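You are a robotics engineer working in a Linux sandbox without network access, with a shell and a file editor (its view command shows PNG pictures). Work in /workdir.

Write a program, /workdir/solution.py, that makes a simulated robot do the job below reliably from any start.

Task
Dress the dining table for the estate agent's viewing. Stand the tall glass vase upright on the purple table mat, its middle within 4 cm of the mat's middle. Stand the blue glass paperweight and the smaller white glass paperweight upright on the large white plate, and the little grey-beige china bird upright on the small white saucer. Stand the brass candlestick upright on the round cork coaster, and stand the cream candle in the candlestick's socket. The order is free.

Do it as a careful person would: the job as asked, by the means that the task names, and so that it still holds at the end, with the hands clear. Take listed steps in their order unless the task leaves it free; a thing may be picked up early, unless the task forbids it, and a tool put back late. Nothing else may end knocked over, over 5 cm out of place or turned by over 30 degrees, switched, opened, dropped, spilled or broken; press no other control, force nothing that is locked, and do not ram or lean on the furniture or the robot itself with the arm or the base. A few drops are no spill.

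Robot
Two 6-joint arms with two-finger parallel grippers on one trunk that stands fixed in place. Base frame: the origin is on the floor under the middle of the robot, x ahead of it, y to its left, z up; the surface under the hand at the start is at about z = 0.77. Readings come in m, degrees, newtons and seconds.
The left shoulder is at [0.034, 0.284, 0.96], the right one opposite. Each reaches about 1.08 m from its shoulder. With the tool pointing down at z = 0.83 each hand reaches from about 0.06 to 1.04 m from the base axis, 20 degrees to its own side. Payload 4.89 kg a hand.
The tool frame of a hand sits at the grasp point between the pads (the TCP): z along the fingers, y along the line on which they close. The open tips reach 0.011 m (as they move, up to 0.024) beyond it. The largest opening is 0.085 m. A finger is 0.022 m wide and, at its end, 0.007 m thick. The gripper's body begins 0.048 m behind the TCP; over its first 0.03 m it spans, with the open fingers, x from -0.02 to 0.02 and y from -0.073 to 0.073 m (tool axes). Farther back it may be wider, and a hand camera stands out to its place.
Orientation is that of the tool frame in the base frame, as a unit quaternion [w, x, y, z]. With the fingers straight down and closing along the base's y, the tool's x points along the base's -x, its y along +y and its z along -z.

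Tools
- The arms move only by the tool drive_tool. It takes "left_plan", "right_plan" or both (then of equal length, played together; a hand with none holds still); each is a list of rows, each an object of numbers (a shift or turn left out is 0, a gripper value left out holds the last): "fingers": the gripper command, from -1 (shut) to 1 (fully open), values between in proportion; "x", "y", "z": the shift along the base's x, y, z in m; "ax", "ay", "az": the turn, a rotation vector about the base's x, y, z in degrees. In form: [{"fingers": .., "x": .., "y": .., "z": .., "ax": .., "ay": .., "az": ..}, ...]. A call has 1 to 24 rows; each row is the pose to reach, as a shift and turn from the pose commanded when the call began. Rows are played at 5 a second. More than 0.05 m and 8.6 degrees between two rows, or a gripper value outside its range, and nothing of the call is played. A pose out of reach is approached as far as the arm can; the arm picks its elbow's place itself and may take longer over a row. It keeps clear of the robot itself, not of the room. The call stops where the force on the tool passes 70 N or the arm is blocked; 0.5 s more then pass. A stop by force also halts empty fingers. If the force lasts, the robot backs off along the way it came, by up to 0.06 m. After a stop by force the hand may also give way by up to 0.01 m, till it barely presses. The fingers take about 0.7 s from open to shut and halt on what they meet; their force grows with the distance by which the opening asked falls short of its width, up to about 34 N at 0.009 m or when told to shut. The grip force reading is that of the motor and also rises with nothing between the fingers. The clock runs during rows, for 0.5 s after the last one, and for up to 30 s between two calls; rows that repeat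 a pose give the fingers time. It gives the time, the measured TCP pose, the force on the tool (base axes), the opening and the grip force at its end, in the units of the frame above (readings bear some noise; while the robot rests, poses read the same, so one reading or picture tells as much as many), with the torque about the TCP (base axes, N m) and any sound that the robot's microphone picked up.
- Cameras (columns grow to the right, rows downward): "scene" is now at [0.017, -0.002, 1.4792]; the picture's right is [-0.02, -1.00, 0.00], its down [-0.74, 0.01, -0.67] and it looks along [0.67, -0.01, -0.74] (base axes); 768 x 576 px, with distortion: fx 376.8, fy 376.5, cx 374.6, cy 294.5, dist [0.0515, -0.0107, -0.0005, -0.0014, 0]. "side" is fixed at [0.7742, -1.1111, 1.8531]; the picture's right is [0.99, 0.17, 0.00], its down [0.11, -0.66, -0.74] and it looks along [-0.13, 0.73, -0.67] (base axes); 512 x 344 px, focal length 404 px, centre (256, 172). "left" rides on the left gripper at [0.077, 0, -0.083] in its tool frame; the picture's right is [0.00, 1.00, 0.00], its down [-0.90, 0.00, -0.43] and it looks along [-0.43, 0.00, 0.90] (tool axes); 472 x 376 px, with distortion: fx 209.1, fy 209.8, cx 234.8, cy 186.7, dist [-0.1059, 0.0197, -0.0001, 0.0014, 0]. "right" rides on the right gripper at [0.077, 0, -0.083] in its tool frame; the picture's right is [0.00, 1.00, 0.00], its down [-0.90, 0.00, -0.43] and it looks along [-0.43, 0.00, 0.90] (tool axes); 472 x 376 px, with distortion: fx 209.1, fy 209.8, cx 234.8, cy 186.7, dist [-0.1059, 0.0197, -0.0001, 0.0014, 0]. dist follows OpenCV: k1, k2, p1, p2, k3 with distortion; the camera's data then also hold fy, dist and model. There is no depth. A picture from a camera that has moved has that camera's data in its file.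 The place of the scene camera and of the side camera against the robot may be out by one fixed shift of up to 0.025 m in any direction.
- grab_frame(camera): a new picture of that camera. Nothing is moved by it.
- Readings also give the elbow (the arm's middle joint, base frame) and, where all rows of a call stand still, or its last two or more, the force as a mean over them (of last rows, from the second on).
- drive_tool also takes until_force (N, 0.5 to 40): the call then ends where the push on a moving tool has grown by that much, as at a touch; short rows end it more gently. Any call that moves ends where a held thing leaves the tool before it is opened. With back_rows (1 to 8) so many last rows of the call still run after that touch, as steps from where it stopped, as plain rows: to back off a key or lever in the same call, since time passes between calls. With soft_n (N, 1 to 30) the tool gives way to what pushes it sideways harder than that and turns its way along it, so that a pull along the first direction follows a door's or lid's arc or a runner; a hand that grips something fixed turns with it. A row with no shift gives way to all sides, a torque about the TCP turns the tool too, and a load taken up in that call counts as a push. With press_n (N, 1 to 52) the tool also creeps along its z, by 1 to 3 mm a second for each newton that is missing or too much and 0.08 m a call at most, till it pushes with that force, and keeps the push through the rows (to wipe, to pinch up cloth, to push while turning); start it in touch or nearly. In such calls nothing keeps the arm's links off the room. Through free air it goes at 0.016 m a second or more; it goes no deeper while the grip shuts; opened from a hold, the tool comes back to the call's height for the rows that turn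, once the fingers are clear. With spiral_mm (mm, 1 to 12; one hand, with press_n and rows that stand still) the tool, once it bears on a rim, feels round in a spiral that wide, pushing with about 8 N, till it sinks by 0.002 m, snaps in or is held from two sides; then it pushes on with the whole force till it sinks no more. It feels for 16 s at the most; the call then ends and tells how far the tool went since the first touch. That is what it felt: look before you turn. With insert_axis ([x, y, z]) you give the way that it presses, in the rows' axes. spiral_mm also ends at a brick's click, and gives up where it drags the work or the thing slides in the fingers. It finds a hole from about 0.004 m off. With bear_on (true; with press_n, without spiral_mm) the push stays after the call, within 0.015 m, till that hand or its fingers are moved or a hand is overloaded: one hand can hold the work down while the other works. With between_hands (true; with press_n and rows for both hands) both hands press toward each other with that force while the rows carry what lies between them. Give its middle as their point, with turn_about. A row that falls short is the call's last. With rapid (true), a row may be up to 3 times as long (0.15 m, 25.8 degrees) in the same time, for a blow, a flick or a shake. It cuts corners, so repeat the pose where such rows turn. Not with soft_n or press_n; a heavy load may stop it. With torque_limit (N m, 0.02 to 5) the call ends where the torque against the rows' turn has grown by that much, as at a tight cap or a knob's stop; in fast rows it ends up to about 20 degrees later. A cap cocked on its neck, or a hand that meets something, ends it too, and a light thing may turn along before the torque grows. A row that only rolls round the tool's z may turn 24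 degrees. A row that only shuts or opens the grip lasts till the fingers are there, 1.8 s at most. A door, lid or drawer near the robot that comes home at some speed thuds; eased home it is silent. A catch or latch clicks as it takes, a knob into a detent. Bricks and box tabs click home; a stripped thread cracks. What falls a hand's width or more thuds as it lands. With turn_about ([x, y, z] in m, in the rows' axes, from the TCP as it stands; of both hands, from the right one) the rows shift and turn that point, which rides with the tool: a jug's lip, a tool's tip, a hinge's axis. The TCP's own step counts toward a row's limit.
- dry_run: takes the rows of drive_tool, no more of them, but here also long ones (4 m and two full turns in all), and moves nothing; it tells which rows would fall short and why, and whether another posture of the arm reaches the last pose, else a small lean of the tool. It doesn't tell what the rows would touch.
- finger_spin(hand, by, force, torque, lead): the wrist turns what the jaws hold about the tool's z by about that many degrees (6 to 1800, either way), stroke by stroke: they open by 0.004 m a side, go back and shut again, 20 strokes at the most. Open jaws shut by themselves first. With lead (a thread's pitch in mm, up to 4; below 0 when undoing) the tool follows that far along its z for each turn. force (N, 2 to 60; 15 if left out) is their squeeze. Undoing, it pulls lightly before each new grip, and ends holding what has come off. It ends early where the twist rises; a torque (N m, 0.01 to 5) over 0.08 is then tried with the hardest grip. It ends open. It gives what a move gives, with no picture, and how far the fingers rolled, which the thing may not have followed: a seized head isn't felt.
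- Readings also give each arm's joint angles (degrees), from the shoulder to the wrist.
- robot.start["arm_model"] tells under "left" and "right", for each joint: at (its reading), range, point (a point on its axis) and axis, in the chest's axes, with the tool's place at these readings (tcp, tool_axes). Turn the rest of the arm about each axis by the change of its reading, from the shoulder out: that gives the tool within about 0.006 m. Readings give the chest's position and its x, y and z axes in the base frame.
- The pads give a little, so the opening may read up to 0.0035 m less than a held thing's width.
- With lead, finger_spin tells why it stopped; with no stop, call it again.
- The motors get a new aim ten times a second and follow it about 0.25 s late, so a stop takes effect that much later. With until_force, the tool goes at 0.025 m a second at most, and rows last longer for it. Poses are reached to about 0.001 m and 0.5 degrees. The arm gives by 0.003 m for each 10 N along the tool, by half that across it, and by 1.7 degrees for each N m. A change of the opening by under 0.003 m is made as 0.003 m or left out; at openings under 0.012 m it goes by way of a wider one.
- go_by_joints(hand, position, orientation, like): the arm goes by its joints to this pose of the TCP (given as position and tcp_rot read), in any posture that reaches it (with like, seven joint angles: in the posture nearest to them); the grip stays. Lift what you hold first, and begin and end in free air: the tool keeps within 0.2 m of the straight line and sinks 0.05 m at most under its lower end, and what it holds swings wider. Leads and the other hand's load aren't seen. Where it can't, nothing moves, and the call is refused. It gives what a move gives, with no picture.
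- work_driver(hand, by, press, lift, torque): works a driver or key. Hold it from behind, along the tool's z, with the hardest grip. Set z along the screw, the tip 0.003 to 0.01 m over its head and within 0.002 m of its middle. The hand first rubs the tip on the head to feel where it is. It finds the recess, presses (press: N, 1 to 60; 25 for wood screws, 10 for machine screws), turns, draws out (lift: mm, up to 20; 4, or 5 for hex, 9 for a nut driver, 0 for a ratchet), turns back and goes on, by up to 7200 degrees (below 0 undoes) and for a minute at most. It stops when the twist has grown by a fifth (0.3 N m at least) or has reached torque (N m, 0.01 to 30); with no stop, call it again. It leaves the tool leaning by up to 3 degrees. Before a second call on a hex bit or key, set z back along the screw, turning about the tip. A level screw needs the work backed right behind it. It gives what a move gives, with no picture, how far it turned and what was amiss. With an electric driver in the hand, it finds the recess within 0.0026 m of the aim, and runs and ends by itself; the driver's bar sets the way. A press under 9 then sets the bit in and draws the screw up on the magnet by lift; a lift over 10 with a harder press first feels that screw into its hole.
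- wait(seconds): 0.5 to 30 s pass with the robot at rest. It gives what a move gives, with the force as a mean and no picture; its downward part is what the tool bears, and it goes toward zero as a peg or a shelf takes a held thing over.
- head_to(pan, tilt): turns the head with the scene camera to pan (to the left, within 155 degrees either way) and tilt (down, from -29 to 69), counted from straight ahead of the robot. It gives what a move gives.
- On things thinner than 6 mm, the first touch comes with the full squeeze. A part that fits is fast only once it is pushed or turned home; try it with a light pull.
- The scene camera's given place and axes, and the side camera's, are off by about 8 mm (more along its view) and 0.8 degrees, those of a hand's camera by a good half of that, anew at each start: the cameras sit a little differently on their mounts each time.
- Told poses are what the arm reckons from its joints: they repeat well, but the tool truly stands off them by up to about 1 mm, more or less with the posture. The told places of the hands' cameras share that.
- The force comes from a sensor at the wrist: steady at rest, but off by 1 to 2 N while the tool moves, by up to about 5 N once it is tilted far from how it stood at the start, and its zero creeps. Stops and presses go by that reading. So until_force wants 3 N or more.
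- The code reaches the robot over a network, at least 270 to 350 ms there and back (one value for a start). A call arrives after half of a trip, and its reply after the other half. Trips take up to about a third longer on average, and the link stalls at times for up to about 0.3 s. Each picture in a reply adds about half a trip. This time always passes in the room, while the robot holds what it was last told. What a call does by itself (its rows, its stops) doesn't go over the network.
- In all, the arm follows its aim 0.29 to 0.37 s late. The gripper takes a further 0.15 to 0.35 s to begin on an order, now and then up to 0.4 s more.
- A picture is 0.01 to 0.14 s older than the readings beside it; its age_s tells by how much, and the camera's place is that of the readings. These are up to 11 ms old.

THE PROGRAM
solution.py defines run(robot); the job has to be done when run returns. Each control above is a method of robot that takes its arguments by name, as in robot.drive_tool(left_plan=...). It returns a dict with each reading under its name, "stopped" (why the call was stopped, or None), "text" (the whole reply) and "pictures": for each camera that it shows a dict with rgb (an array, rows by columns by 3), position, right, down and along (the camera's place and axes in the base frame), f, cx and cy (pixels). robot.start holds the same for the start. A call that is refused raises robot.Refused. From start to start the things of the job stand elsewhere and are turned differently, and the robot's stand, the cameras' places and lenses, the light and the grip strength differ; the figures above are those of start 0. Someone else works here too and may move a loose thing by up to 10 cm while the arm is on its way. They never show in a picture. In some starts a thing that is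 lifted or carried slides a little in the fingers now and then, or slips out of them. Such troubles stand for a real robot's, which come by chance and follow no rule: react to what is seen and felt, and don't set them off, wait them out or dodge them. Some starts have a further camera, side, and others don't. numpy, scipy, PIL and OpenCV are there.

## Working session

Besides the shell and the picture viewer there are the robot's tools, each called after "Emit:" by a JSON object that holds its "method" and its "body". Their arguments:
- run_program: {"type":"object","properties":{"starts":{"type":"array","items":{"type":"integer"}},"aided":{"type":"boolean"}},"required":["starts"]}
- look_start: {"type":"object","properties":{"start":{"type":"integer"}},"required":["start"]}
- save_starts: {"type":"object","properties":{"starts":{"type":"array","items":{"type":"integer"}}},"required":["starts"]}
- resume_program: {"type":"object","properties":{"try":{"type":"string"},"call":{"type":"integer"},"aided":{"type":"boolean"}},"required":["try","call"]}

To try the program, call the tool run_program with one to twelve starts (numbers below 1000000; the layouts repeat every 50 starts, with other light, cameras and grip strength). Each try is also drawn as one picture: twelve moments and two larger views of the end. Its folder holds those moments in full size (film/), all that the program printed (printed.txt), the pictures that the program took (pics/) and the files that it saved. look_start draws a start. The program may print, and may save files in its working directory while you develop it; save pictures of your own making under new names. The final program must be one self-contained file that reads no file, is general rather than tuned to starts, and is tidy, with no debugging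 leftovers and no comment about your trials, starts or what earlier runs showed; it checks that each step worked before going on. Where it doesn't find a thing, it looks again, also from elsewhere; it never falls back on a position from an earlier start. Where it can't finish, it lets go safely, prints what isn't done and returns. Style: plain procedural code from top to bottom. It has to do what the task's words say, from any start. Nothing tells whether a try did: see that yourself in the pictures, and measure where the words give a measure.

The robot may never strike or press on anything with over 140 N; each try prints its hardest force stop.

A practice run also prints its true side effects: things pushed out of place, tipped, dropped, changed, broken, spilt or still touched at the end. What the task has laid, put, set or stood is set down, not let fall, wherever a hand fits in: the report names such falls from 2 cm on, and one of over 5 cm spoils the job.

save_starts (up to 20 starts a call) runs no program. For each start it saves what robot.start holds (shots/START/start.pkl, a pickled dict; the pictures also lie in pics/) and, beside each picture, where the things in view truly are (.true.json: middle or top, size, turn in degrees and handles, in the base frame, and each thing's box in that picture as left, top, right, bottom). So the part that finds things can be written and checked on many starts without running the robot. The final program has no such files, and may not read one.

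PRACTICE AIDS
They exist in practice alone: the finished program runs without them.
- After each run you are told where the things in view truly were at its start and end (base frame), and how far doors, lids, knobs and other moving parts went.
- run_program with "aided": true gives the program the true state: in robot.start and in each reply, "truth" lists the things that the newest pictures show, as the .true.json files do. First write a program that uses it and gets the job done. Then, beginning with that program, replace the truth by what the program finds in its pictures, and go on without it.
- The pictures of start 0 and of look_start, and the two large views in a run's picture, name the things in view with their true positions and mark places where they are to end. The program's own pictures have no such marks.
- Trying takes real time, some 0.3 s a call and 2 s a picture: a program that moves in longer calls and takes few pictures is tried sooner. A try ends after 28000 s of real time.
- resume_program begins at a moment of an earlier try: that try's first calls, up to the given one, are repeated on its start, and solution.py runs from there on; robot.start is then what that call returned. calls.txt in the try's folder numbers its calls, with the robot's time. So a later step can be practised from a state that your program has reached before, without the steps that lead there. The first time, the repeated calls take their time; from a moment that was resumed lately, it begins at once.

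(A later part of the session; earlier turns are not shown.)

Emit:
{"method": "run_program", "body": {"starts": [3,5,8,11,12,14,16,17,19,20,21,22], "aided": true}}

```text
start 3: the program ran to its end; ended at 287 s after 153 calls; force stops 0; side effects: none; picture: runs/014_start3/film.png
truly, at the start (base frame, m): tall glass vase middle [0.796, -0.044, 0.939], turned 0.0 degrees; table mat middle [0.99, 0.01, 0.773], turned -90.0 degrees; glass paperweight middle [0.798, -0.532, 0.805], turned 122.0 degrees; dinner plate middle [0.88, -0.29, 0.782], turned -90.0 degrees; glass paperweight middle [0.589, -0.287, 0.793], turned 114.0 degrees; china bird middle [0.635, -0.172, 0.796], turned -8.0 degrees; saucer middle [0.97, 0.26, 0.78], turned -90.0 degrees; brass candlestick middle [0.821, 0.236, 0.84], turned -15.0 degrees; coaster middle [0.643, 0.165, 0.773], turned -147.0 degrees; dinner candle middle [0.623, 0.31, 0.78], turned -90.0 degrees; left candlestick's socket top [0.821, 0.236, 0.882], turned -15.0 degrees
truly, at the end (base frame, m): tall glass vase middle [0.998, 0.013, 0.945], turned -3.0 degrees; table mat middle [0.99, 0.01, 0.773], turned -90.0 degrees; glass paperweight middle [0.92, -0.281, 0.812], turned 122.0 degrees; dinner plate middle [0.88, -0.29, 0.782], turned -90.0 degrees; glass paperweight middle [0.836, -0.301, 0.799], turned 99.0 degrees; china bird middle [0.963, 0.261, 0.802], turned -8.0 degrees; saucer middle [0.97, 0.26, 0.78], turned -90.0 degrees; brass candlestick middle [0.642, 0.164, 0.845], turned -24.0 degrees; coaster middle [0.643, 0.165, 0.773], turned -147.0 degrees; dinner candle middle [0.642, 0.165, 0.989], turned 40.0 degrees; left candlestick's socket top [0.642, 0.164, 0.887],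 turned -24.0 degrees
replan white poke -0.5 poke 22.4 real 574 robot 287.3

start 5: the program ran to its end; ended at 322 s after 170 calls; force stops 0; side effects: none; picture: runs/014_start5/film.png
truly, at the start (base frame, m): tall glass vase middle [0.732, 0.024, 0.939], turned 166.0 degrees; table mat middle [0.94, 0.06, 0.773], turned -90.0 degrees; glass paperweight middle [0.589, -0.522, 0.805], turned 104.0 degrees; dinner plate middle [0.83, -0.24, 0.782], turned -90.0 degrees; glass paperweight middle [0.594, -0.14, 0.793], turned 177.0 degrees; china bird middle [0.557, -0.003, 0.796], turned 126.0 degrees; saucer middle [0.8, 0.372, 0.78], turned 111.0 degrees; brass candlestick middle [0.741, 0.208, 0.84], turned 82.0 degrees; coaster middle [0.577, 0.195, 0.773], turned 100.0 degrees; dinner candle middle [0.573, 0.36, 0.78], turned -90.0 degrees; left candlestick's socket top [0.741, 0.208, 0.882], turned 82.0 degrees
truly, at the end (base frame, m): tall glass vase middle [0.945, 0.056, 0.945], turned 165.0 degrees; table mat middle [0.94, 0.06, 0.773], turned -90.0 degrees; glass paperweight middle [0.864, -0.232, 0.812], turned 103.0 degrees; dinner plate middle [0.83, -0.24, 0.782], turned -90.0 degrees; glass paperweight middle [0.782, -0.257, 0.799], turned 177.0 degrees; china bird middle [0.812, 0.37, 0.802], turned 170.0 degrees; saucer middle [0.8, 0.372, 0.78], turned 111.0 degrees; brass candlestick middle [0.577, 0.193, 0.845], turned 80.0 degrees; coaster middle [0.577, 0.195, 0.773], turned 100.0 degrees; dinner candle middle [0.577, 0.193, 0.989], turned 47.0 degrees; left candlestick's socket top [0.577, 0.193, 0.887], turned 80.0 degrees; salt shaker middle [0.65, 0.55, 0.814], turned -90.0 degrees
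replan blue STOP 212.2 do_job:stick stopped in row 6 (left hand): the held thing left the tool; the comman
Trouble: the left hand was held up: stopped in row 6 (left hand): the held thing left the tool; the commanded pose is now the measured one
poke 22.8 real 715 robot 321.7

start 8: the program ran to its end; ended at 365 s after 206 calls; force stops 0; side effects: none; picture: runs/014_start8/film.png
truly, at the start (base frame, m): tall glass vase middle [0.651, -0.026, 0.939], turned -93.0 degrees; table mat middle [0.89, 0.01, 0.773], turned -90.0 degrees; glass paperweight middle [0.505, -0.435, 0.805], turned -98.0 degrees; dinner plate middle [0.777, -0.335, 0.782], turned -88.0 degrees; glass paperweight middle [0.736, -0.144, 0.793], turned 179.0 degrees; china bird middle [0.527, -0.061, 0.796], turned -119.0 degrees; saucer middle [0.87, 0.26, 0.78], turned -90.0 degrees; brass candlestick middle [0.716, 0.267, 0.84], turned -109.0 degrees; coaster middle [0.513, 0.174, 0.773], turned -153.0 degrees; dinner candle middle [0.523, 0.31, 0.78], turned -90.0 degrees; left candlestick's socket top [0.716, 0.267, 0.882], turned -109.0 degrees
truly, at the end (base frame, m): tall glass vase middle [0.887, 0.01, 0.945], turned -91.0 degrees; table mat middle [0.89, 0.01, 0.773], turned -90.0 degrees; glass paperweight middle [0.817, -0.328, 0.812], turned -98.0 degrees; dinner plate middle [0.777, -0.335, 0.782], turned -88.0 degrees; glass paperweight middle [0.732, -0.348, 0.799], turned 124.0 degrees; china bird middle [0.881, 0.263, 0.802], turned -164.0 degrees; saucer middle [0.87, 0.26, 0.78], turned -90.0 degrees; brass candlestick middle [0.513, 0.174, 0.845], turned -113.0 degrees; coaster middle [0.513, 0.173, 0.773], turned -153.0 degrees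; dinner candle middle [0.513, 0.175, 0.99], turned 64.0 degrees; left candlestick's socket top [0.513, 0.174, 0.887], turned -113.0 degrees; salt shaker middle [0.6, 0.5, 0.814], turned -90.0 degrees
Trouble: the white is not to be seen where it was
replan stick poke 0.5 poke 0.1 poke -0.2 poke 0.1 poke -0.3 poke 0.3 poke -0.8 poke 22.5 real 711 robot 364.4

start 11: the program ran to its end; ended at 280 s after 155 calls; force stops 0; side effects: none; picture: runs/014_start11/film.png
truly, at the start (base frame, m): tall glass vase middle [0.698, -0.069, 0.939], turned 0.0 degrees; table mat middle [0.89, 0.01, 0.773], turned -90.0 degrees; glass paperweight middle [0.485, -0.22, 0.805], turned 179.0 degrees; dinner plate middle [0.78, -0.29, 0.782], turned -90.0 degrees; glass paperweight middle [0.596, -0.249, 0.793], turned -14.0 degrees; china bird middle [0.56, -0.07, 0.796], turned -95.0 degrees; saucer middle [0.87, 0.26, 0.78], turned -90.0 degrees; brass candlestick middle [0.709, 0.301, 0.84], turned -145.0 degrees; coaster middle [0.54, 0.088, 0.773], turned 158.0 degrees; dinner candle middle [0.523, 0.31, 0.78], turned -90.0 degrees; left candlestick's socket top [0.709, 0.301, 0.882], turned -145.0 degrees
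truly, at the end (base frame, m): tall glass vase middle [0.911, 0.017, 0.945], turned -12.0 degrees; table mat middle [0.89, 0.01, 0.773], turned -90.0 degrees; glass paperweight middle [0.821, -0.281, 0.812], turned 178.0 degrees; dinner plate middle [0.78, -0.29, 0.782], turned -90.0 degrees; glass paperweight middle [0.737, -0.301, 0.799], turned -3.0 degrees; china bird middle [0.859, 0.264, 0.802], turned -22.0 degrees; saucer middle [0.87, 0.26, 0.78], turned -90.0 degrees; brass candlestick middle [0.54, 0.093, 0.845], turned -145.0 degrees; coaster middle [0.54, 0.088, 0.773], turned 158.0 degrees; dinner candle middle [0.541, 0.093, 0.989], turned 61.0 degrees; left candlestick's socket top [0.54, 0.093, 0.887], turned -145.0 degrees; salt shaker middle [0.6, 0.5, 0.814], turned -90.0 degrees
poke 0.8 poke 22.6 real 547 robot 280.2

start 12: the program ran to its end; ended at 305 s after 168 calls; force stops 0; side effects: none; picture: runs/014_start12/film.png
truly, at the start (base frame, m): tall glass vase middle [0.75, 0.01, 0.939], turned -90.0 degrees; table mat middle [0.94, 0.01, 0.773], turned -90.0 degrees; glass paperweight middle [0.616, -0.218, 0.805], turned -12.0 degrees; dinner plate middle [0.815, -0.461, 0.782], turned 86.0 degrees; glass paperweight middle [0.564, -0.433, 0.793], turned 120.0 degrees; china bird middle [0.622, -0.039, 0.796], turned -74.0 degrees; saucer middle [0.92, 0.26, 0.78], turned -90.0 degrees; brass candlestick middle [0.749, 0.306, 0.84], turned -152.0 degrees; coaster middle [0.603, 0.114, 0.773], turned 175.0 degrees; dinner candle middle [0.573, 0.31, 0.78], turned -90.0 degrees; left candlestick's socket top [0.749, 0.306, 0.882], turned -152.0 degrees
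truly, at the end (base frame, m): tall glass vase middle [0.944, 0.008, 0.945], turned -91.0 degrees; table mat middle [0.94, 0.01, 0.773], turned -90.0 degrees; glass paperweight middle [0.855, -0.462, 0.812], turned -12.0 degrees; dinner plate middle [0.815, -0.461, 0.782], turned 86.0 degrees; glass paperweight middle [0.767, -0.462, 0.799], turned 130.0 degrees; china bird middle [0.913, 0.263, 0.802], turned -21.0 degrees; saucer middle [0.92, 0.26, 0.78], turned -90.0 degrees; brass candlestick middle [0.604, 0.117, 0.845], turned -152.0 degrees; coaster middle [0.603, 0.114, 0.773], turned 175.0 degrees; dinner candle middle [0.604, 0.118, 0.99], turned 43.0 degrees; left candlestick's socket top [0.604, 0.117, 0.887], turned -152.0 degrees; salt shaker middle [0.65, 0.5, 0.814], turned -90.0 degrees
poke -0.1 poke 0.2 poke -0.2 poke -0.2 poke 21.6 real 670 robot 305.2

start 14: the program ran to its end; ended at 344 s after 185 calls; force stops 0; side effects: coaster tipped; coaster was pushed out of place; picture: runs/014_start14/film.png
truly, at the start (base frame, m): tall glass vase middle [0.64, -0.081, 0.939], turned 77.0 degrees; table mat middle [0.89, 0.01, 0.773], turned -90.0 degrees; glass paperweight middle [0.503, -0.554, 0.805], turned -60.0 degrees; dinner plate middle [0.758, -0.32, 0.782], turned -177.0 degrees; glass paperweight middle [0.5, -0.357, 0.793], turned 86.0 degrees; china bird middle [0.496, -0.177, 0.796], turned 142.0 degrees; saucer middle [0.831, 0.36, 0.78], turned 74.0 degrees; brass candlestick middle [0.693, 0.165, 0.84], turned 64.0 degrees; coaster middle [0.548, 0.214, 0.773], turned -140.0 degrees; dinner candle middle [0.523, 0.31, 0.78], turned -90.0 degrees; left candlestick's socket top [0.693, 0.165,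 0.882], turned 64.0 degrees
truly, at the end (base frame, m): tall glass vase middle [0.888, 0.016, 0.945], turned 77.0 degrees; table mat middle [0.89, 0.01, 0.773], turned -90.0 degrees; glass paperweight middle [0.798, -0.317, 0.812], turned -58.0 degrees; dinner plate middle [0.758, -0.32, 0.782], turned -177.0 degrees; glass paperweight middle [0.712, -0.327, 0.799], turned 90.0 degrees; china bird middle [0.837, 0.358, 0.802], turned 160.0 degrees; saucer middle [0.831, 0.36, 0.78], turned 74.0 degrees; brass candlestick middle [0.541, 0.212, 0.84], turned 69.0 degrees; coaster middle [0.308, 0.243, 0.003], turned -44.0 degrees; dinner candle middle [0.545, 0.212, 0.984], turned 61.0 degrees; left candlestick's socket top [0.541, 0.212, 0.882], turned 69.0 degrees; salt shaker middle [0.6, 0.5, 0.814], turned -90.0 degrees
Trouble: the white has slipped out of the fingers
poke 6.6 poke 2.6 poke -1.0 poke 22.1 real 684 robot 344.1

start 16: the program ran to its end; ended at 350 s after 193 calls; force stops 0; side effects: none; picture: runs/014_start16/film.png
truly, at the start (base frame, m): tall glass vase middle [0.78, -0.079, 0.939], turned -76.0 degrees; table mat middle [0.99, -0.04, 0.773], turned -90.0 degrees; glass paperweight middle [0.644, -0.495, 0.805], turned -22.0 degrees; dinner plate middle [0.88, -0.34, 0.782], turned -90.0 degrees; glass paperweight middle [0.599, -0.284, 0.793], turned 132.0 degrees; china bird middle [0.594, -0.053, 0.796], turned 25.0 degrees; saucer middle [0.97, 0.21, 0.78], turned -90.0 degrees; brass candlestick middle [0.792, 0.345, 0.84], turned -79.0 degrees; coaster middle [0.772, 0.088, 0.773], turned 62.0 degrees; dinner candle middle [0.623, 0.26, 0.78], turned -90.0 degrees; left candlestick's socket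 top [0.792, 0.345, 0.882], turned -79.0 degrees
truly, at the end (base frame, m): tall glass vase middle [0.987, -0.042, 0.945], turned -74.0 degrees; table mat middle [0.99, -0.04, 0.773], turned -90.0 degrees; glass paperweight middle [0.918, -0.338, 0.812], turned -22.0 degrees; dinner plate middle [0.88, -0.34, 0.782], turned -90.0 degrees; glass paperweight middle [0.832, -0.348, 0.799], turned 142.0 degrees; china bird middle [0.961, 0.21, 0.802], turned 1.0 degrees; saucer middle [0.97, 0.21, 0.78], turned -90.0 degrees; brass candlestick middle [0.77, 0.085, 0.845], turned -81.0 degrees; coaster middle [0.772, 0.088, 0.773], turned 62.0 degrees; dinner candle middle [0.769, 0.082, 0.99], turned 61.0 degrees; left candlestick's socket top [0.77, 0.085, 0.887], turned -81.0 degrees
replan stick poke 0.4 poke 0.3 poke -0.3 poke -0.2 poke -0.1 poke 0.7 poke -0.1 poke 20.3 real 680 robot 349.7

start 17: the program ran to its end; ended at 310 s after 176 calls; force stops 0; side effects: none; picture: runs/014_start17/film.png
truly, at the start (base frame, m): tall glass vase middle [0.747, -0.004, 0.939], turned 4.0 degrees; table mat middle [0.94, 0.01, 0.773], turned -90.0 degrees; glass paperweight middle [0.552, -0.3, 0.805], turned -122.0 degrees; dinner plate middle [0.834, -0.32, 0.782], turned 98.0 degrees; glass paperweight middle [0.543, -0.169, 0.793], turned -19.0 degrees; china bird middle [0.632, -0.068, 0.796], turned -107.0 degrees; saucer middle [0.895, 0.34, 0.78], turned 5.0 degrees; brass candlestick middle [0.754, 0.141, 0.84], turned -9.0 degrees; coaster middle [0.595, 0.128, 0.773], turned -64.0 degrees; dinner candle middle [0.573, 0.31, 0.78], turned -90.0 degrees; left candlestick's socket top [0.754, 0.141, 0.882], turned -9.0 degrees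; salt shaker middle [0.65, 0.5, 0.814], turned -90.0 degrees
truly, at the end (base frame, m): tall glass vase middle [0.948, 0.011, 0.945], turned 13.0 degrees; table mat middle [0.94, 0.01, 0.773], turned -90.0 degrees; glass paperweight middle [0.876, -0.313, 0.812], turned -112.0 degrees; dinner plate middle [0.834, -0.32, 0.782], turned 98.0 degrees; glass paperweight middle [0.79, -0.329, 0.799], turned -19.0 degrees; china bird middle [0.903, 0.348, 0.802], turned -133.0 degrees; saucer middle [0.895, 0.34, 0.78], turned 5.0 degrees; brass candlestick middle [0.594, 0.129, 0.845], turned -9.0 degrees; coaster middle [0.595, 0.128, 0.773], turned -64.0 degrees; dinner candle middle [0.595, 0.128, 0.99], turned 41.0 degrees; left candlestick's socket top [0.594, 0.129, 0.887], turned -9.0 degrees; salt shaker middle [0.65, 0.5, 0.814], turned -90.0 degrees
STOP 65.7 do_job:vase stopped in row 5 (right hand): the held thing left the tool; the comma
poke 21.7 real 639 robot 309.6

start 19: the program ran to its end; ended at 295 s after 149 calls; force stops 0; side effects: none; picture: runs/014_start19/film.png
truly, at the start (base frame, m): tall glass vase middle [0.791, -0.005, 0.939], turned 0.0 degrees; table mat middle [0.99, 0.01, 0.773], turned -90.0 degrees; glass paperweight middle [0.702, -0.495, 0.805], turned -83.0 degrees; dinner plate middle [0.88, -0.29, 0.782], turned -90.0 degrees; glass paperweight middle [0.594, -0.222, 0.793], turned 172.0 degrees; china bird middle [0.636, -0.033, 0.796], turned 33.0 degrees; saucer middle [0.907, 0.405, 0.78], turned 84.0 degrees; brass candlestick middle [0.787, 0.153, 0.84], turned 18.0 degrees; coaster middle [0.614, 0.109, 0.773], turned 126.0 degrees; dinner candle middle [0.623, 0.31, 0.78],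 turned -90.0 degrees; left candlestick's socket top [0.787, 0.153, 0.882], turned 18.0 degrees
truly, at the end (base frame, m): tall glass vase middle [0.992, 0.008, 0.945], turned 0.0 degrees; table mat middle [0.99, 0.01, 0.773], turned -90.0 degrees; glass paperweight middle [0.92, -0.285, 0.812], turned -78.0 degrees; dinner plate middle [0.88, -0.29, 0.782], turned -90.0 degrees; glass paperweight middle [0.834, -0.301, 0.799], turned 172.0 degrees; china bird middle [0.898, 0.403, 0.802], turned 10.0 degrees; saucer middle [0.907, 0.405, 0.78], turned 84.0 degrees; brass candlestick middle [0.613, 0.111, 0.845], turned 18.0 degrees; coaster middle [0.614, 0.109, 0.773], turned 126.0 degrees; dinner candle middle [0.613, 0.112, 0.99], turned 42.0 degrees; left candlestick's socket top [0.613, 0.111, 0.887], turned 18.0 degrees
replan blue poke 22.9 real 637 robot 294.8

start 20: the program ran to its end; ended at 352 s after 188 calls; force stops 0; side effects: none; picture: runs/014_start20/film.png
truly, at the start (base frame, m): tall glass vase middle [0.748, -0.045, 0.939], turned 171.0 degrees; table mat middle [0.94, 0.01, 0.773], turned -90.0 degrees; glass paperweight middle [0.625, -0.48, 0.805], turned 110.0 degrees; dinner plate middle [0.828, -0.371, 0.782], turned -177.0 degrees; glass paperweight middle [0.592, -0.186, 0.793], turned -118.0 degrees; china bird middle [0.602, -0.02, 0.796], turned 98.0 degrees; saucer middle [0.808, 0.391, 0.78], turned 116.0 degrees; brass candlestick middle [0.753, 0.14, 0.84], turned 17.0 degrees; coaster middle [0.591, 0.11, 0.773], turned -68.0 degrees; dinner candle middle [0.573, 0.31, 0.78], turned -90.0 degrees; left candlestick's socket top [0.753, 0.14, 0.882], turned 17.0 degrees
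truly, at the end (base frame, m): tall glass vase middle [0.956, 0.016, 0.945], turned 170.0 degrees; table mat middle [0.94, 0.01, 0.773], turned -90.0 degrees; glass paperweight middle [0.869, -0.367, 0.812], turned 110.0 degrees; dinner plate middle [0.828, -0.371, 0.782], turned -177.0 degrees; glass paperweight middle [0.785, -0.376, 0.799], turned -118.0 degrees; china bird middle [0.819, 0.388, 0.802], turned 163.0 degrees; saucer middle [0.808, 0.391, 0.78], turned 116.0 degrees; brass candlestick middle [0.591, 0.115, 0.845], turned 17.0 degrees; coaster middle [0.591, 0.11, 0.773], turned -68.0 degrees; dinner candle middle [0.591, 0.115, 0.99], turned 42.0 degrees; left candlestick's socket top [0.591, 0.115, 0.887], turned 17.0 degrees; salt shaker middle [0.65, 0.5, 0.814], turned -90.0 degrees
poke 0.1 poke -0.1 poke -0.4 poke 1.1 poke -0.8 poke -0.1 poke -0.6 poke 21.9 real 633 robot 351.7

start 21: the program ran to its end; ended at 298 s after 154 calls; force stops 0; side effects: none; picture: runs/014_start21/film.png
truly, at the start (base frame, m): tall glass vase middle [0.75, 0.01, 0.939], turned -90.0 degrees; table mat middle [0.94, 0.01, 0.773], turned -90.0 degrees; glass paperweight middle [0.675, -0.547, 0.805], turned -74.0 degrees; dinner plate middle [0.845, -0.296, 0.782], turned -89.0 degrees; glass paperweight middle [0.598, -0.207, 0.793], turned -52.0 degrees; china bird middle [0.611, -0.008, 0.796], turned -69.0 degrees; saucer middle [0.92, 0.26, 0.78], turned -90.0 degrees; brass candlestick middle [0.759, 0.395, 0.84], turned 62.0 degrees; coaster middle [0.597, 0.114, 0.773], turned -100.0 degrees; dinner candle middle [0.573, 0.31, 0.78], turned -90.0 degrees; left candlestick's socket top [0.759, 0.395, 0.882], turned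 62.0 degrees
truly, at the end (base frame, m): tall glass vase middle [0.942, 0.011, 0.945], turned -89.0 degrees; table mat middle [0.94, 0.01, 0.773], turned -90.0 degrees; glass paperweight middle [0.883, -0.29, 0.812], turned -74.0 degrees; dinner plate middle [0.845, -0.296, 0.782], turned -89.0 degrees; glass paperweight middle [0.798, -0.306, 0.799], turned -52.0 degrees; china bird middle [0.912, 0.263, 0.802], turned -21.0 degrees; saucer middle [0.92, 0.26, 0.78], turned -90.0 degrees; brass candlestick middle [0.594, 0.115, 0.845], turned 41.0 degrees; coaster middle [0.597, 0.114, 0.773], turned -100.0 degrees; dinner candle middle [0.594, 0.115, 0.989], turned 41.0 degrees; left candlestick's socket top [0.594, 0.115, 0.887], turned 41.0 degrees; salt shaker middle [0.65, 0.5, 0.814], turned -90.0 degrees
poke 1.7 poke -1.1 poke 22.5 real 644 robot 297.4

start 22: the program ran to its end; ended at 302 s after 161 calls; force stops 0; side effects: none; picture: runs/014_start22/film.png
truly, at the start (base frame, m): tall glass vase middle [0.686, 0.053, 0.939], turned -28.0 degrees; table mat middle [0.89, 0.06, 0.773], turned -90.0 degrees; glass paperweight middle [0.7, -0.448, 0.805], turned 105.0 degrees; dinner plate middle [0.78, -0.24, 0.782], turned -90.0 degrees; glass paperweight middle [0.593, -0.32, 0.793], turned -10.0 degrees; china bird middle [0.544, -0.055, 0.796], turned 31.0 degrees; saucer middle [0.874, 0.36, 0.78], turned 92.0 degrees; brass candlestick middle [0.713, 0.368, 0.84], turned 115.0 degrees; coaster middle [0.555, 0.222, 0.773], turned -135.0 degrees; dinner candle middle [0.523, 0.36, 0.78], turned -90.0 degrees; left candlestick's socket top [0.713, 0.368, 0.882], turned 115.0 degrees
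truly, at the end (base frame, m): tall glass vase middle [0.883, 0.058, 0.945], turned -24.0 degrees; table mat middle [0.89, 0.06, 0.773], turned -90.0 degrees; glass paperweight middle [0.813, -0.231, 0.812], turned 106.0 degrees; dinner plate middle [0.78, -0.24, 0.782], turned -90.0 degrees; glass paperweight middle [0.727, -0.257, 0.799], turned -8.0 degrees; china bird middle [0.865, 0.358, 0.802], turned 10.0 degrees; saucer middle [0.874, 0.36, 0.78], turned 92.0 degrees; brass candlestick middle [0.553, 0.223, 0.845], turned 115.0 degrees; coaster middle [0.555, 0.222, 0.773], turned -135.0 degrees; dinner candle middle [0.553, 0.223, 0.989], turned 50.0 degrees; left candlestick's socket top [0.553, 0.223, 0.887], turned 115.0 degrees; salt shaker middle [0.6, 0.55, 0.814], turned -90.0 degrees
poke 22.9 real 568 robot 301.5
```

```bash
cd /workdir && ls && wc -l src/*.py && cat runs/014_start14/printed.txt | head -80
```

```text
__pycache__
build.sh
data.py
dv.py
e1.py
final.py
fit.py
lib.py
lst.py
mont.py
o0.txt
o1.txt
pics
plot.py
r4.py
r8.py
res.pkl
res0.pkl
res1.pkl
runs
shots
solution.py
src
start0
stats.pkl
stats.py
t1.py
t10.py
t11.py
t2.py
t3.py
t4.py
t5.py
t6.py
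t7.py
t8.py
t9.py
truth.pkl
v1.py
v2.py
v3.py
viz
   79 src/a_head.py
  258 src/b_arm.py
  290 src/c_vision.py
  203 src/d_find.py
  532 src/e_job.py
   52 src/exp.py
   21 src/kin.py
  180 src/t_job.py
   44 src/t_truth.py
   70 src/z_dev.py
 1729 total
Trouble: the white has slipped out of the fingers
poke 6.6 poke 2.6 poke -1.0 poke 22.1 real 684 robot 344.1
```

```bash
cd /workdir && cat src/e_job.py
```

```text
# ---------------------------------------------------------------- looking over the table

# Places of the left hand (mirrored for the right) with the turn and the tilt of the tool, from which the table is seen.
LOOKOUTS = [((0.50, 0.36, 1.2), -10, 12), ((0.64, 0.2, 1.24), 15, 5), ((0.66, 0.56, 1.16), -45, 15)]


def lookout_poses(lookout):
    (x, y, z), yaw, tilt = lookout
    return {hand: (np.array([x, y * side, z]), aim(yaw * side, tilt)) for hand, side in SIDE.items()}


def get_ready():
    """Raise the hands over everything, and calibrate the cameras."""
    command("head_to", pan=0, tilt=45)
    raised = {hand: (at_height(pose(hand)[0], 1.21), pose(hand)[1]) for hand in SIDE}
    pictures = {hand: [] for hand in SIDE}
    for poses in (raised, {hand: park_pose(hand) for hand in SIDE}, lookout_poses(LOOKOUTS[0])):
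        go_both(poses, width=FULL_OPENING)
        for hand in SIDE:
            pictures[hand].append(take_picture(hand))
    for hand in SIDE:
        calibrate_hand(hand, pictures[hand])
    scene = take_picture("scene")
    state["edge"] = table_edge(develop("scene", scene)) - 0.03
    calibrate_scene(develop("scene", scene), [develop(hand, pictures[hand][-1]) for hand in SIDE])
    state["edge"] = table_edge(develop("scene", scene))


def survey():
    """Look over the whole table, and from further places for as long as something is missing."""
    for lookout in LOOKOUTS:
        for hand, goal in sorted(lookout_poses(lookout).items(), key=lambda item: pose(item[0])[0][2]):
            if np.linalg.norm(pose(hand)[0] - goal[0]) > 0.01:
                travel(hand, *goal, width=FULL_OPENING)
        take_stock([look(camera) for camera in ("scene", *SIDE)])
        if all(name in state["things"] for pair in JOBS.items() for name in pair):
            return


def glance(cameras, name):
    """Bring a thing's place up to date where these cameras show it; returns how far it has moved."""
    views = [look(camera) for camera in cameras]
    shown = max(in_sight(isolate(view, name), name, state["things"][name]) for view in views)
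    try:
        return follow(views, name) if shown > 0.3 else 0.0
    except Trouble:
        if shown > 0.6:
            raise
        return 0.0


# ---------------------------------------------------------------- where the things belong

# What is stood on what, in the order of work, and how far from the middle it may end.
JOBS = {"vase": "mat", "blue": "plate", "white": "plate", "bird": "saucer", "stick": "coaster", "candle": "stick"}
LEEWAY = {"vase": 0.03, "blue": 0.058, "white": 0.06, "bird": 0.022, "stick": 0.018, "candle": 0.012}


def in_place(name):
    thing, under = state["things"].get(name), state["things"].get(JOBS[name])
    return bool(thing and under) and not lying(thing) and flat(thing["foot"] - under["foot"]) < LEEWAY[name]


def goal_of(name):
    """Where the thing's foot is to go; the paperweights share the plate's well."""
    middle = state["things"][JOBS[name]]["foot"]
    if name == "candle":
        return middle + STICK_HEIGHT * UP
    middle = at_height(middle, SEAT)
    if JOBS[name] != "plate":
        return middle
    fellow = "white" if name == "blue" else "blue"
    if not in_place(fellow):
        return middle + (0.04 if name == "blue" else -0.045) * unit(at_height(middle - arm_base("right"), 0))
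    away = at_height(middle - state["things"][fellow]["foot"], 0)
    return middle + np.clip(0.085 - flat(away), 0.03, 0.055) * unit(away + 1e-9)


# ---------------------------------------------------------------- taking and setting down with one hand

def spheres(points, radius):
    return np.c_[points, np.full(len(points), radius)]


# The hand that is preferred, the TCP's height over the foot, the opening on the way in, the width that is held,
# the height of carrying, and spheres that cover the thing.
GRIPS = {
    "blue": {"hand": "right", "height": 0.030, "open": 0.085, "width": 0.0755, "lift": 0.04,
             "cover": spheres([(0, 0, 0.036)], 0.038)},
    "white": {"hand": "right", "height": 0.024, "open": 0.078, "width": 0.0595, "lift": 0.04,
              "cover": spheres([(0, 0, 0.028)], 0.03)},
    "bird": {"hand": "left", "height": 0.033, "open": 0.06, "width": 0.031, "lift": 0.04,
             "cover": np.r_[spheres([(0.006, 0, 0.023), (-0.006, 0, 0.023)], 0.025), spheres([(-0.037, 0, 0.03)], 0.014)]},
    "stick": {"hand": "left", "height": 0.134, "open": 0.06, "width": 0.0275, "lift": 0.025,
              "cover": np.r_[spheres(ring(0.034, 0.011, 10), 0.012), spheres([(0, 0, 0.05), (0, 0, 0.1)], 0.022)]},
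    "candle": {"hand": "left", "height": 0.094, "open": 0.04, "width": 0.0208, "lift": 0.03,
               "cover": spheres(np.linspace(0.01, 0.19, 10)[:, None] * UP, 0.012)},
}


def grasp_point(name):
    thing = state["things"][name]
    point = thing["foot"] + GRIPS[name]["height"] * thing["rot"][:, 2]
    return point + 0.0163 * UP if lying(thing) else point


def grasp_turns(name, stays_lying):
    """The ways of pointing the tool at a thing: turn, tilt, and how awkward that is."""
    yaw = state["things"][name]["yaw"]
    if name == "candle" and not stays_lying:
        return [(yaw + skew, -45, abs(skew) / 4) for skew in range(-12, 13, 2)]
    if name in ("candle", "bird"):
        return [(yaw + flip + skew, tilt, abs(skew) / 10 + abs(tilt) / 20)
                for flip, skew, tilt in product((0, 180), (-10, 0, 10), range(-30, 31, 10))]
    return [(yaw, tilt, tilt / 20) for yaw, tilt in product(range(-90, 91, 10), range(0, 41, 10))]


def plan_grasp(name, hand, goals):
    """The best tool axes for taking a thing and for leaving it in one of the goal poses, or None."""
    thing, grip, p = state["things"][name], GRIPS[name], grasp_point(name)
    moves = np.array([goal["rot"] @ thing["rot"].T for goal in goals])
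    places = np.array([goal["foot"] for goal in goals]) + moves @ (p - thing["foot"])
    way = unit(at_height(places[0] - p, 0) + 1e-9)
    best, best_cost = None, np.inf
    for yaw, tilt, awkward in grasp_turns(name, lying(goals[0])):
        rot = aim(yaw, tilt)
        slack, roll, free = clearance(hand, p + np.linspace(0, 0.09, 4)[:, None] * UP, np.array([rot] * 4),
                                      grip["open"], skip=(name,))
        if slack.min() < 0 or free.min() < 0.002:
            continue
        rots = moves @ rot
        there = np.array([clearance(hand, spots, rots, grip["open"], skip=(name,))
                          for spots in (places, places + 0.04 * UP, places - 0.08 * rots[:, :, 2])])
        slack_there, roll_there, free_there = there[:, 0].min(0), there[0, 1], there[:, 2].min(0)
        cost = awkward + 0.5 * abs(rot[:, 1] @ way) + (abs(roll[0]) + np.abs(roll_there)) / 120
        cost += 200 * (max(0, 0.025 - free.min()) + np.maximum(0, 0.025 - free_there))
        cost += np.maximum(0, 8 - np.minimum(slack_there, slack.min())) / 4
        if name == "candle" and not lying(goals[0]):
            cost += np.abs(bearing(rots[:, :, 2].T) + 35 * SIDE[hand]) / 10
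        else:
            cost += np.degrees(Rotation.from_matrix(moves).magnitude()) / 120
        cost[(slack_there < 0) | (free_there < 0.002)] = np.inf
        k = int(np.argmin(cost))
        if cost[k] < best_cost:
            best, best_cost = (rot, rots[k], goals[k]), cost[k]
    return best


def upright_goals(name):
    return [{"foot": goal_of(name), "rot": turn(UP, yaw)} for yaw in range(0, 360, 10)]


def choose_grasp(name, goals):
    """Plan with the preferred hand, else with the other; the idle hand is parked."""
    for hand in (GRIPS[name]["hand"], opposite(GRIPS[name]["hand"])):
        park(opposite(hand))
        plan = plan_grasp(name, hand, goals)
        if plan:
            return hand, *plan
    raise Trouble(f"no way of taking the {name}")


def close_in(name, hand, rot):
    """Bring the open hand down round a thing, looking at each stage; False if the thing is no longer as planned for."""
    planned = state["things"][name]
    travel(hand, grasp_point(name) + 0.09 * UP, rot, width=GRIPS[name]["open"])
    for height, leeway in ((0.045, 0.02), (0.0, 0.006), (None, 0.007)):
        moved = follow([look(hand)], name)
        turned_by = abs((state["things"][name]["yaw"] - planned["yaw"] + 90) % 180 - 90)
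        if moved > leeway or turned_by > (4 if name == "candle" else 12):
            return False
        if height is None:
            return True
        if go(hand, grasp_point(name) + height * UP, rot, step=0.005, until_force=5):
            return False


def take(name, goals):
    """Take hold of a thing and lift it: the hand, the tool axes to leave it with, and the goal chosen."""
    grip = GRIPS[name]
    for _ in range(5):
        hand, rot, rot_to, goal = choose_grasp(name, goals())
        if close_in(name, hand, rot):
            break
        rise(hand, grasp_point(name)[2] + 0.09)
        if name == "candle":
            inspect_candle()
    else:
        raise Trouble(f"the {name} does not stay where it is seen")
    set_jaws([hand], grip["width"] - 0.011)
    if abs(opening(hand) - grip["width"]) > 0.005:
        set_jaws([hand], grip["open"])
        raise Trouble(f"the fingers did not close on the {name}")
    (p, rot), thing = pose(hand), state["things"].pop(name)
    foot, axes = rot.T @ (thing["foot"] - p) * [1, 0, 1], rot.T @ thing["rot"]
    if lying(thing):
        axes = Rotation.align_vectors([axes[:, 2] * [1, 0, 1]], [axes[:, 2]])[0].as_matrix() @ axes
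    state["held"][hand] = {"name": name, "foot": foot, "rot": axes, "width": opening(hand), "origin": (p, rot),
                           "spheres": np.c_[foot + grip["cover"][:, :3] @ axes.T, grip["cover"][:, 3]]}
    shift([hand], grip["lift"] * UP, 0.008)
    check_hold(hand)
    return hand, rot_to, goal


def holding(hand):
    return opening(hand) > state["held"][hand]["width"] - 0.005


def check_hold(hand):
    if not holding(hand):
        raise Trouble(f"the {state['held'][hand]['name']} has slipped out of the fingers")


def place_for(hand, foot, rot):
    """Where the TCP has to be, with these axes, to bring the held thing's foot to a place."""
    return foot - rot @ state["held"][hand]["foot"]


def carry(hand, place, rot):
    travel(hand, place, rot, margin=0.012, step=0.02)
    check_hold(hand)


def release(hand):
    """Open the hand, and note where the thing is left."""
    thing, name = held_thing(hand), state["held"].pop(hand)["name"]
    yaw = bearing(thing["rot"][:, 2 if lying(thing) else 0])
    state["things"][name] = {**thing, "yaw": yaw}
    set_jaws([hand], GRIPS[name]["open"])


def set_down(hand, place, rot):
    """Lower what the hand holds till it is borne, let go of it and draw back."""
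    name = state["held"][hand]["name"]
    touched = go(hand, place + 0.012 * UP, rot, step=0.004, until_force=4)
    check_hold(hand)
    if not touched or pose(hand)[0][2] > place[2] + 0.016:
        touched = go(hand, place - 0.012 * UP, rot, step=0.0015, until_force=3)
        check_hold(hand)
    if not touched or pose(hand)[0][2] > place[2] + 0.02:
        raise Trouble(f"the {name} does not come to stand at the right height")
    release(hand)
    go(hand, pose(hand)[0] - 0.08 * rot[:, 2], step=0.02)


def rise(hand, z):
    if pose(hand)[0][2] < z - 0.005:
        go(hand, at_height(pose(hand)[0], z), step=0.015)


def stand(name):
    """Stand a paperweight, the bird or the candlestick in its place."""
    hand, rot, _ = take(name, lambda: upright_goals(name))
    above = (GRIPS[name]["lift"] - (SEAT - TABLE)) * UP
    glance(["scene"], JOBS[name])
    for _ in range(3):
        carry(hand, place_for(hand, goal_of(name), rot) + above, rot)
        if glance([hand, "scene"], JOBS[name]) < 0.01:
            break
    if go(hand, place_for(hand, goal_of(name), rot) + above, rot, step=0.01):
        raise Trouble(f"the {name} was held up over the {JOBS[name]}")
    set_down(hand, place_for(hand, goal_of(name), rot), rot)
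    follow([look(hand)], name)


# ---------------------------------------------------------------- the candle

def inspect_candle():
    """Look at the lying candle from straight above, to tell its flat foot from its pointed end."""
    for _ in range(3):
        candle = state["things"]["candle"]
        middle, rot = middle_of("candle", candle), aim((candle["yaw"] + 90) % 180 - 90, -15)
        hand = "left" if middle[1] > -0.1 else "right"
        park(opposite(hand))
        travel(hand, middle + 0.26 * UP - rot @ CAMERA_IN_HAND, rot, width=FULL_OPENING)
        view = look(hand)
        follow([view], "candle")
        candle = state["things"]["candle"]
        if flat(middle_of("candle", candle) - middle) < 0.03:
            break
    both_ways = (candle["yaw"], candle["yaw"] + 180)
    state["things"]["candle"] = candidates(isolate(view, "candle"), "candle", middle_of("candle", candle), 0.02, both_ways)[0]


def turn_candle_round():
    """Lay the candle on a free spot with its wick toward the robot, from where it can be stood up."""
    obstacles = np.r_[cylinders(skip=("candle",)),
                      [(*state["things"][name]["foot"][:2], radius + 0.03, SEAT)
                       for name, radius in SUPPORTS.items() if name in state["things"]]]
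    goals = []
    for x, y in product(state["edge"] + np.array([0.21, 0.25, 0.3]), np.arange(0.1, 0.65, 0.03)):
        line = np.array([x, y]) - np.linspace(0, CANDLE_LENGTH, 9)[:, None] * [1, 0]
        room = (np.linalg.norm(line[:, None] - obstacles[:, :2], axis=2) - obstacles[:, 2]).min()
        goals.append((room, {"foot": np.array([x, y, TABLE + CANDLE_RADIUS]), "rot": turn(UP, 180) @ turn([0, 1, 0], 90)}))
    goals = [goal for room, goal in sorted(goals, key=lambda item: -item[0])[:8] if room > 0.03]
    if not goals:
        raise Trouble("no free spot for the candle")
    hand, rot, goal = take("candle", lambda: goals)
    carry(hand, place_for(hand, goal["foot"], rot) + 0.03 * UP, rot)
    set_down(hand, place_for(hand, goal["foot"], rot), rot)


def note_candle(hand, candle):
    p, rot = pose(hand)
    state["held"][hand].update(foot=rot.T @ (candle["foot"] - p), rot=rot.T @ candle["rot"])


def upright_axes(hand, rot):
    """The tool axes nearest to these in which the held candle is upright."""
    return Rotation.align_vectors([UP], [rot @ state["held"][hand]["rot"][:, 2]])[0].as_matrix() @ rot


def line_up(hand):
    """Hold the candle upright over the socket, by sight; returns where the socket is."""
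    for _ in range(4):
        view = look(hand)
        top, candle = find_socket(view), fit_candle(view, held_thing(hand))
        if candle["score"] < LEAST_CANDLE_SCORE:
            raise Trouble("the candle is not to be seen in the hand")
        note_candle(hand, candle)
        if np.linalg.norm(candle["foot"] - top - SIGHT_GAP * UP) < 0.005 and candle["rot"][2, 2] > np.cos(np.radians(1.5)):
            break
        rot = upright_axes(hand, pose(hand)[1])
        go(hand, place_for(hand, top + SIGHT_GAP * UP, rot), rot, step=0.008)
        check_hold(hand)
    return top


def try_socket(hand, top):
    """Lower the candle's foot onto a point at the socket's mouth; returns how deep it has sunk."""
    for _ in range(5):
        miss = top + 0.005 * UP - held_thing(hand)["foot"]
        if flat(miss) < 0.0004 and miss[2] > -0.003:
            break
        if shift([hand], miss, 0.004, until_force=4):
            break
    shift([hand], -0.034 * UP, 0.0015, until_force=4)
    check_hold(hand)
    candle = held_thing(hand)
    depth = top[2] - candle["foot"][2]
    if depth < INSERTED:
        # The foot rests on the rim, so its height is known, and with that how far along the line of sight it is.
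        p, rot = pose(hand)
        sight = candle["foot"] - p - rot @ CAMERA_IN_HAND
        note_candle(hand, {**candle, "foot": candle["foot"] + np.clip(depth, -0.012, 0.004) * sight / sight[2]})
    return depth


def stand_candle():
    if not in_place("stick"):
        raise Trouble("the candlestick is not in its place yet")
    inspect_candle()
    park("right")
    if not plan_grasp("candle", "left", upright_goals("candle")):
        turn_candle_round()
        inspect_candle()
    hand, rot, _ = take("candle", lambda: upright_goals("candle"))
    glance(["scene"], "stick")
    rot = upright_axes(hand, rot)
    carry(hand, place_for(hand, goal_of("candle") + SIGHT_GAP * UP, rot), rot)
    for k in range(14):
        depth = try_socket(hand, line_up(hand) + 0.0005 * np.sqrt(max(0, k - 2)) * heading(137.5 * k))
        if depth > INSERTED:
            break
        shift([hand], (max(depth, 0) + SIGHT_GAP) * UP, 0.006)
    else:
        raise Trouble("the candle does not go into the socket")
    shift([hand], -0.015 * UP, 0.001, until_force=10)
    release(hand)
    go(hand, pose(hand)[0] - 0.08 * pose(hand)[1][:, 2], step=0.015)
    candle = fit_candle(look(hand), state["things"]["candle"])
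    if candle["score"] < LEAST_CANDLE_SCORE or candle["rot"][2, 2] < np.cos(np.radians(8)):
        raise Trouble("the candle does not stand upright in the socket")


# ---------------------------------------------------------------- the vase

def rim_pinch(foot, tilt, above=0.0):
    """Poses of both hands that pinch the vase's rim from either side."""
    return {hand: (foot + 0.0565 * heading(82 * side) + (VASE_HEIGHT - 0.009 + above) * UP, aim(-14 * side, tilt))
            for hand, side in SIDE.items()}


def plan_vase():
    """The tilt of the hands that reaches the mat, and the vase's way there round what stands between."""
    start, mat = state["things"]["vase"]["foot"], at_height(state["things"]["mat"]["foot"], SEAT)
    for tilt, short in ((43, 0), (46, 0), (46, 0.01), (49, 0.01), (52, 0.01), (52, 0.02), (56, 0.025)):
        goal = mat - [short, 0, 0]
        if all(posture(hand, p[None], rot[None])[0][0] > 0 for hand, (p, rot) in rim_pinch(goal, tilt, 0.015).items()):
            break
    obstacles = cylinders(skip=("vase",))
    across = np.cross(UP, unit(at_height(goal - start, 0) + 1e-9))
    shares = np.linspace(0, 1, max(2, int(flat(goal - start) / 0.045) + 1) + 1)[1:]
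    best, best_room = None, 0.004
    for aside in (0, 0.02, -0.02, 0.04, -0.04, 0.07, -0.07, 0.1, -0.1):
        way = start + shares[:, None] * (goal - start) + aside * np.sin(np.pi * shares)[:, None] * across
        room = np.linalg.norm(way[:, None, :2] - obstacles[:, :2], axis=2) - obstacles[:, 2] - VASE_RADIUS
        if min(room.min(), 0.025) > best_room + 0.002:
            best, best_room = way, min(room.min(), 0.025)
    if best is None:
        raise Trouble("no clear way for the vase")
    return tilt, best


def watch_vase():
    """Bring both hands' cameras above the vase and look where it stands."""
    foot = state["things"]["vase"]["foot"]
    goals = {hand: (at_height(foot, 1.21) + 0.14 * heading(180 - 45 * side), aim(-35 * side, 25))
             for hand, side in SIDE.items()}
    if go_both(goals, width=FULL_OPENING):
        raise Trouble("the hands were held up on their way to the vase")
    follow([look(hand) for hand in SIDE], "vase")


def level_vase(unloaded):
    """Raise the hand that bears less of the vase till both bear alike; False if one has lost its hold."""
    for _ in range(5):
        if min(map(opening, SIDE)) < 0.004:
            return False
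        borne = {hand: unloaded[hand] - force(hand)[2] for hand in SIDE}
        light, heavy = sorted(SIDE, key=borne.get)
        if borne[heavy] - borne[light] < 7:
            return True
        shift([light], 0.004 * UP, 0.001)
    return False


def move_vase():
    for hand in SIDE:
        rise(hand, 1.18)
    watch_vase()
    glance(["scene", *SIDE], "mat")
    for _ in range(4):
        tilt, way = plan_vase()
        go_both(rim_pinch(state["things"]["vase"]["foot"], tilt, 0.06), width=0.03)
        if follow([look(hand) for hand in SIDE], "vase") < 0.006:
            break
    else:
        raise Trouble("the vase does not stay where it is seen")
    vase = state["things"]["vase"]
    try:
        if go_both(rim_pinch(vase["foot"], tilt), step=0.005, until_force=5):
            raise Trouble("the fingers met the vase's rim")
        unloaded = {hand: force(hand)[2] for hand in SIDE}
        set_jaws(SIDE, 0)
        if not all(0.005 < opening(hand) < 0.016 for hand in SIDE):
            raise Trouble("the fingers did not close on the vase's rim")
        shift(SIDE, 0.028 * UP, 0.004)
        for stop in way:
            if not level_vase(unloaded):
                break
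            before = pose("left")[0]
            held_up = shift(SIDE, at_height(stop - vase["foot"], 0), 0.008)
            vase["foot"] = vase["foot"] + at_height(pose("left")[0] - before, 0)
            if held_up:
                break
        else:
            level_vase(unloaded)
        shift(SIDE, -0.045 * UP, 0.002, until_force=9)
    finally:
        set_jaws(SIDE, 0.03)
        shift(SIDE, np.array([-0.03, 0, 0.06]), 0.012)
    watch_vase()
    glance(["scene", *SIDE], "mat")
    go_both(lookout_poses(LOOKOUTS[0]))


# ---------------------------------------------------------------- the job

def let_go(hand):
    """Put back what the hand still holds, open it and lift it clear."""
    if hand in state["held"] and holding(hand):
        place, rot = state["held"][hand]["origin"]
        try:
            shift([hand], 0.02 * UP, 0.008)
            park(opposite(hand))
            carry(hand, place + 0.035 * UP, rot)
            set_down(hand, place, rot)
        except Trouble:
            if holding(hand):
                go(hand, at_height(pose(hand)[0], place[2] - 0.01), step=0.004, until_force=4)
    if hand in state["held"]:
        name = state["held"][hand]["name"]
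        release(hand)
        rise(hand, pose(hand)[0][2] + 0.09)
        del state["things"][name]
    rise(hand, TABLE + 0.25)


def attempt(step, *arguments):
    """Run a step; says what went wrong and returns False if it did not work."""
    try:
        step(*arguments)
        return True
    except (Trouble, state["robot"].Refused) as trouble:
        print("Trouble:", trouble)
        return False


def do_job(name):
    for needed in (name, JOBS[name]):
        if needed not in state["things"]:
            raise Trouble(f"the {needed} has not been found")
    if name == "vase":
        move_vase()
    elif name == "candle":
        stand_candle()
    else:
        stand(name)


def run(robot):
    state.update(robot=robot, now=dict(robot.start), things={}, held={}, mounts={}, wood={})
    get_ready()
    attempt(survey)
    tries = dict.fromkeys(JOBS, 0)
    while todo := [name for name in JOBS if not in_place(name) and tries[name] < 6]:
        name = min(todo, key=lambda name: tries[name] // 3)
        tries[name] += 1
        if not attempt(do_job, name):
            for hand in SIDE:
                attempt(let_go, hand)
            attempt(survey)
        elif all(map(in_place, JOBS)):
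            attempt(survey)
    for hand in SIDE:
        attempt(park, hand)
    for name in JOBS:
        if not in_place(name):
            print(f"Not done: the {name} does not stand on the {JOBS[name]}.")
```

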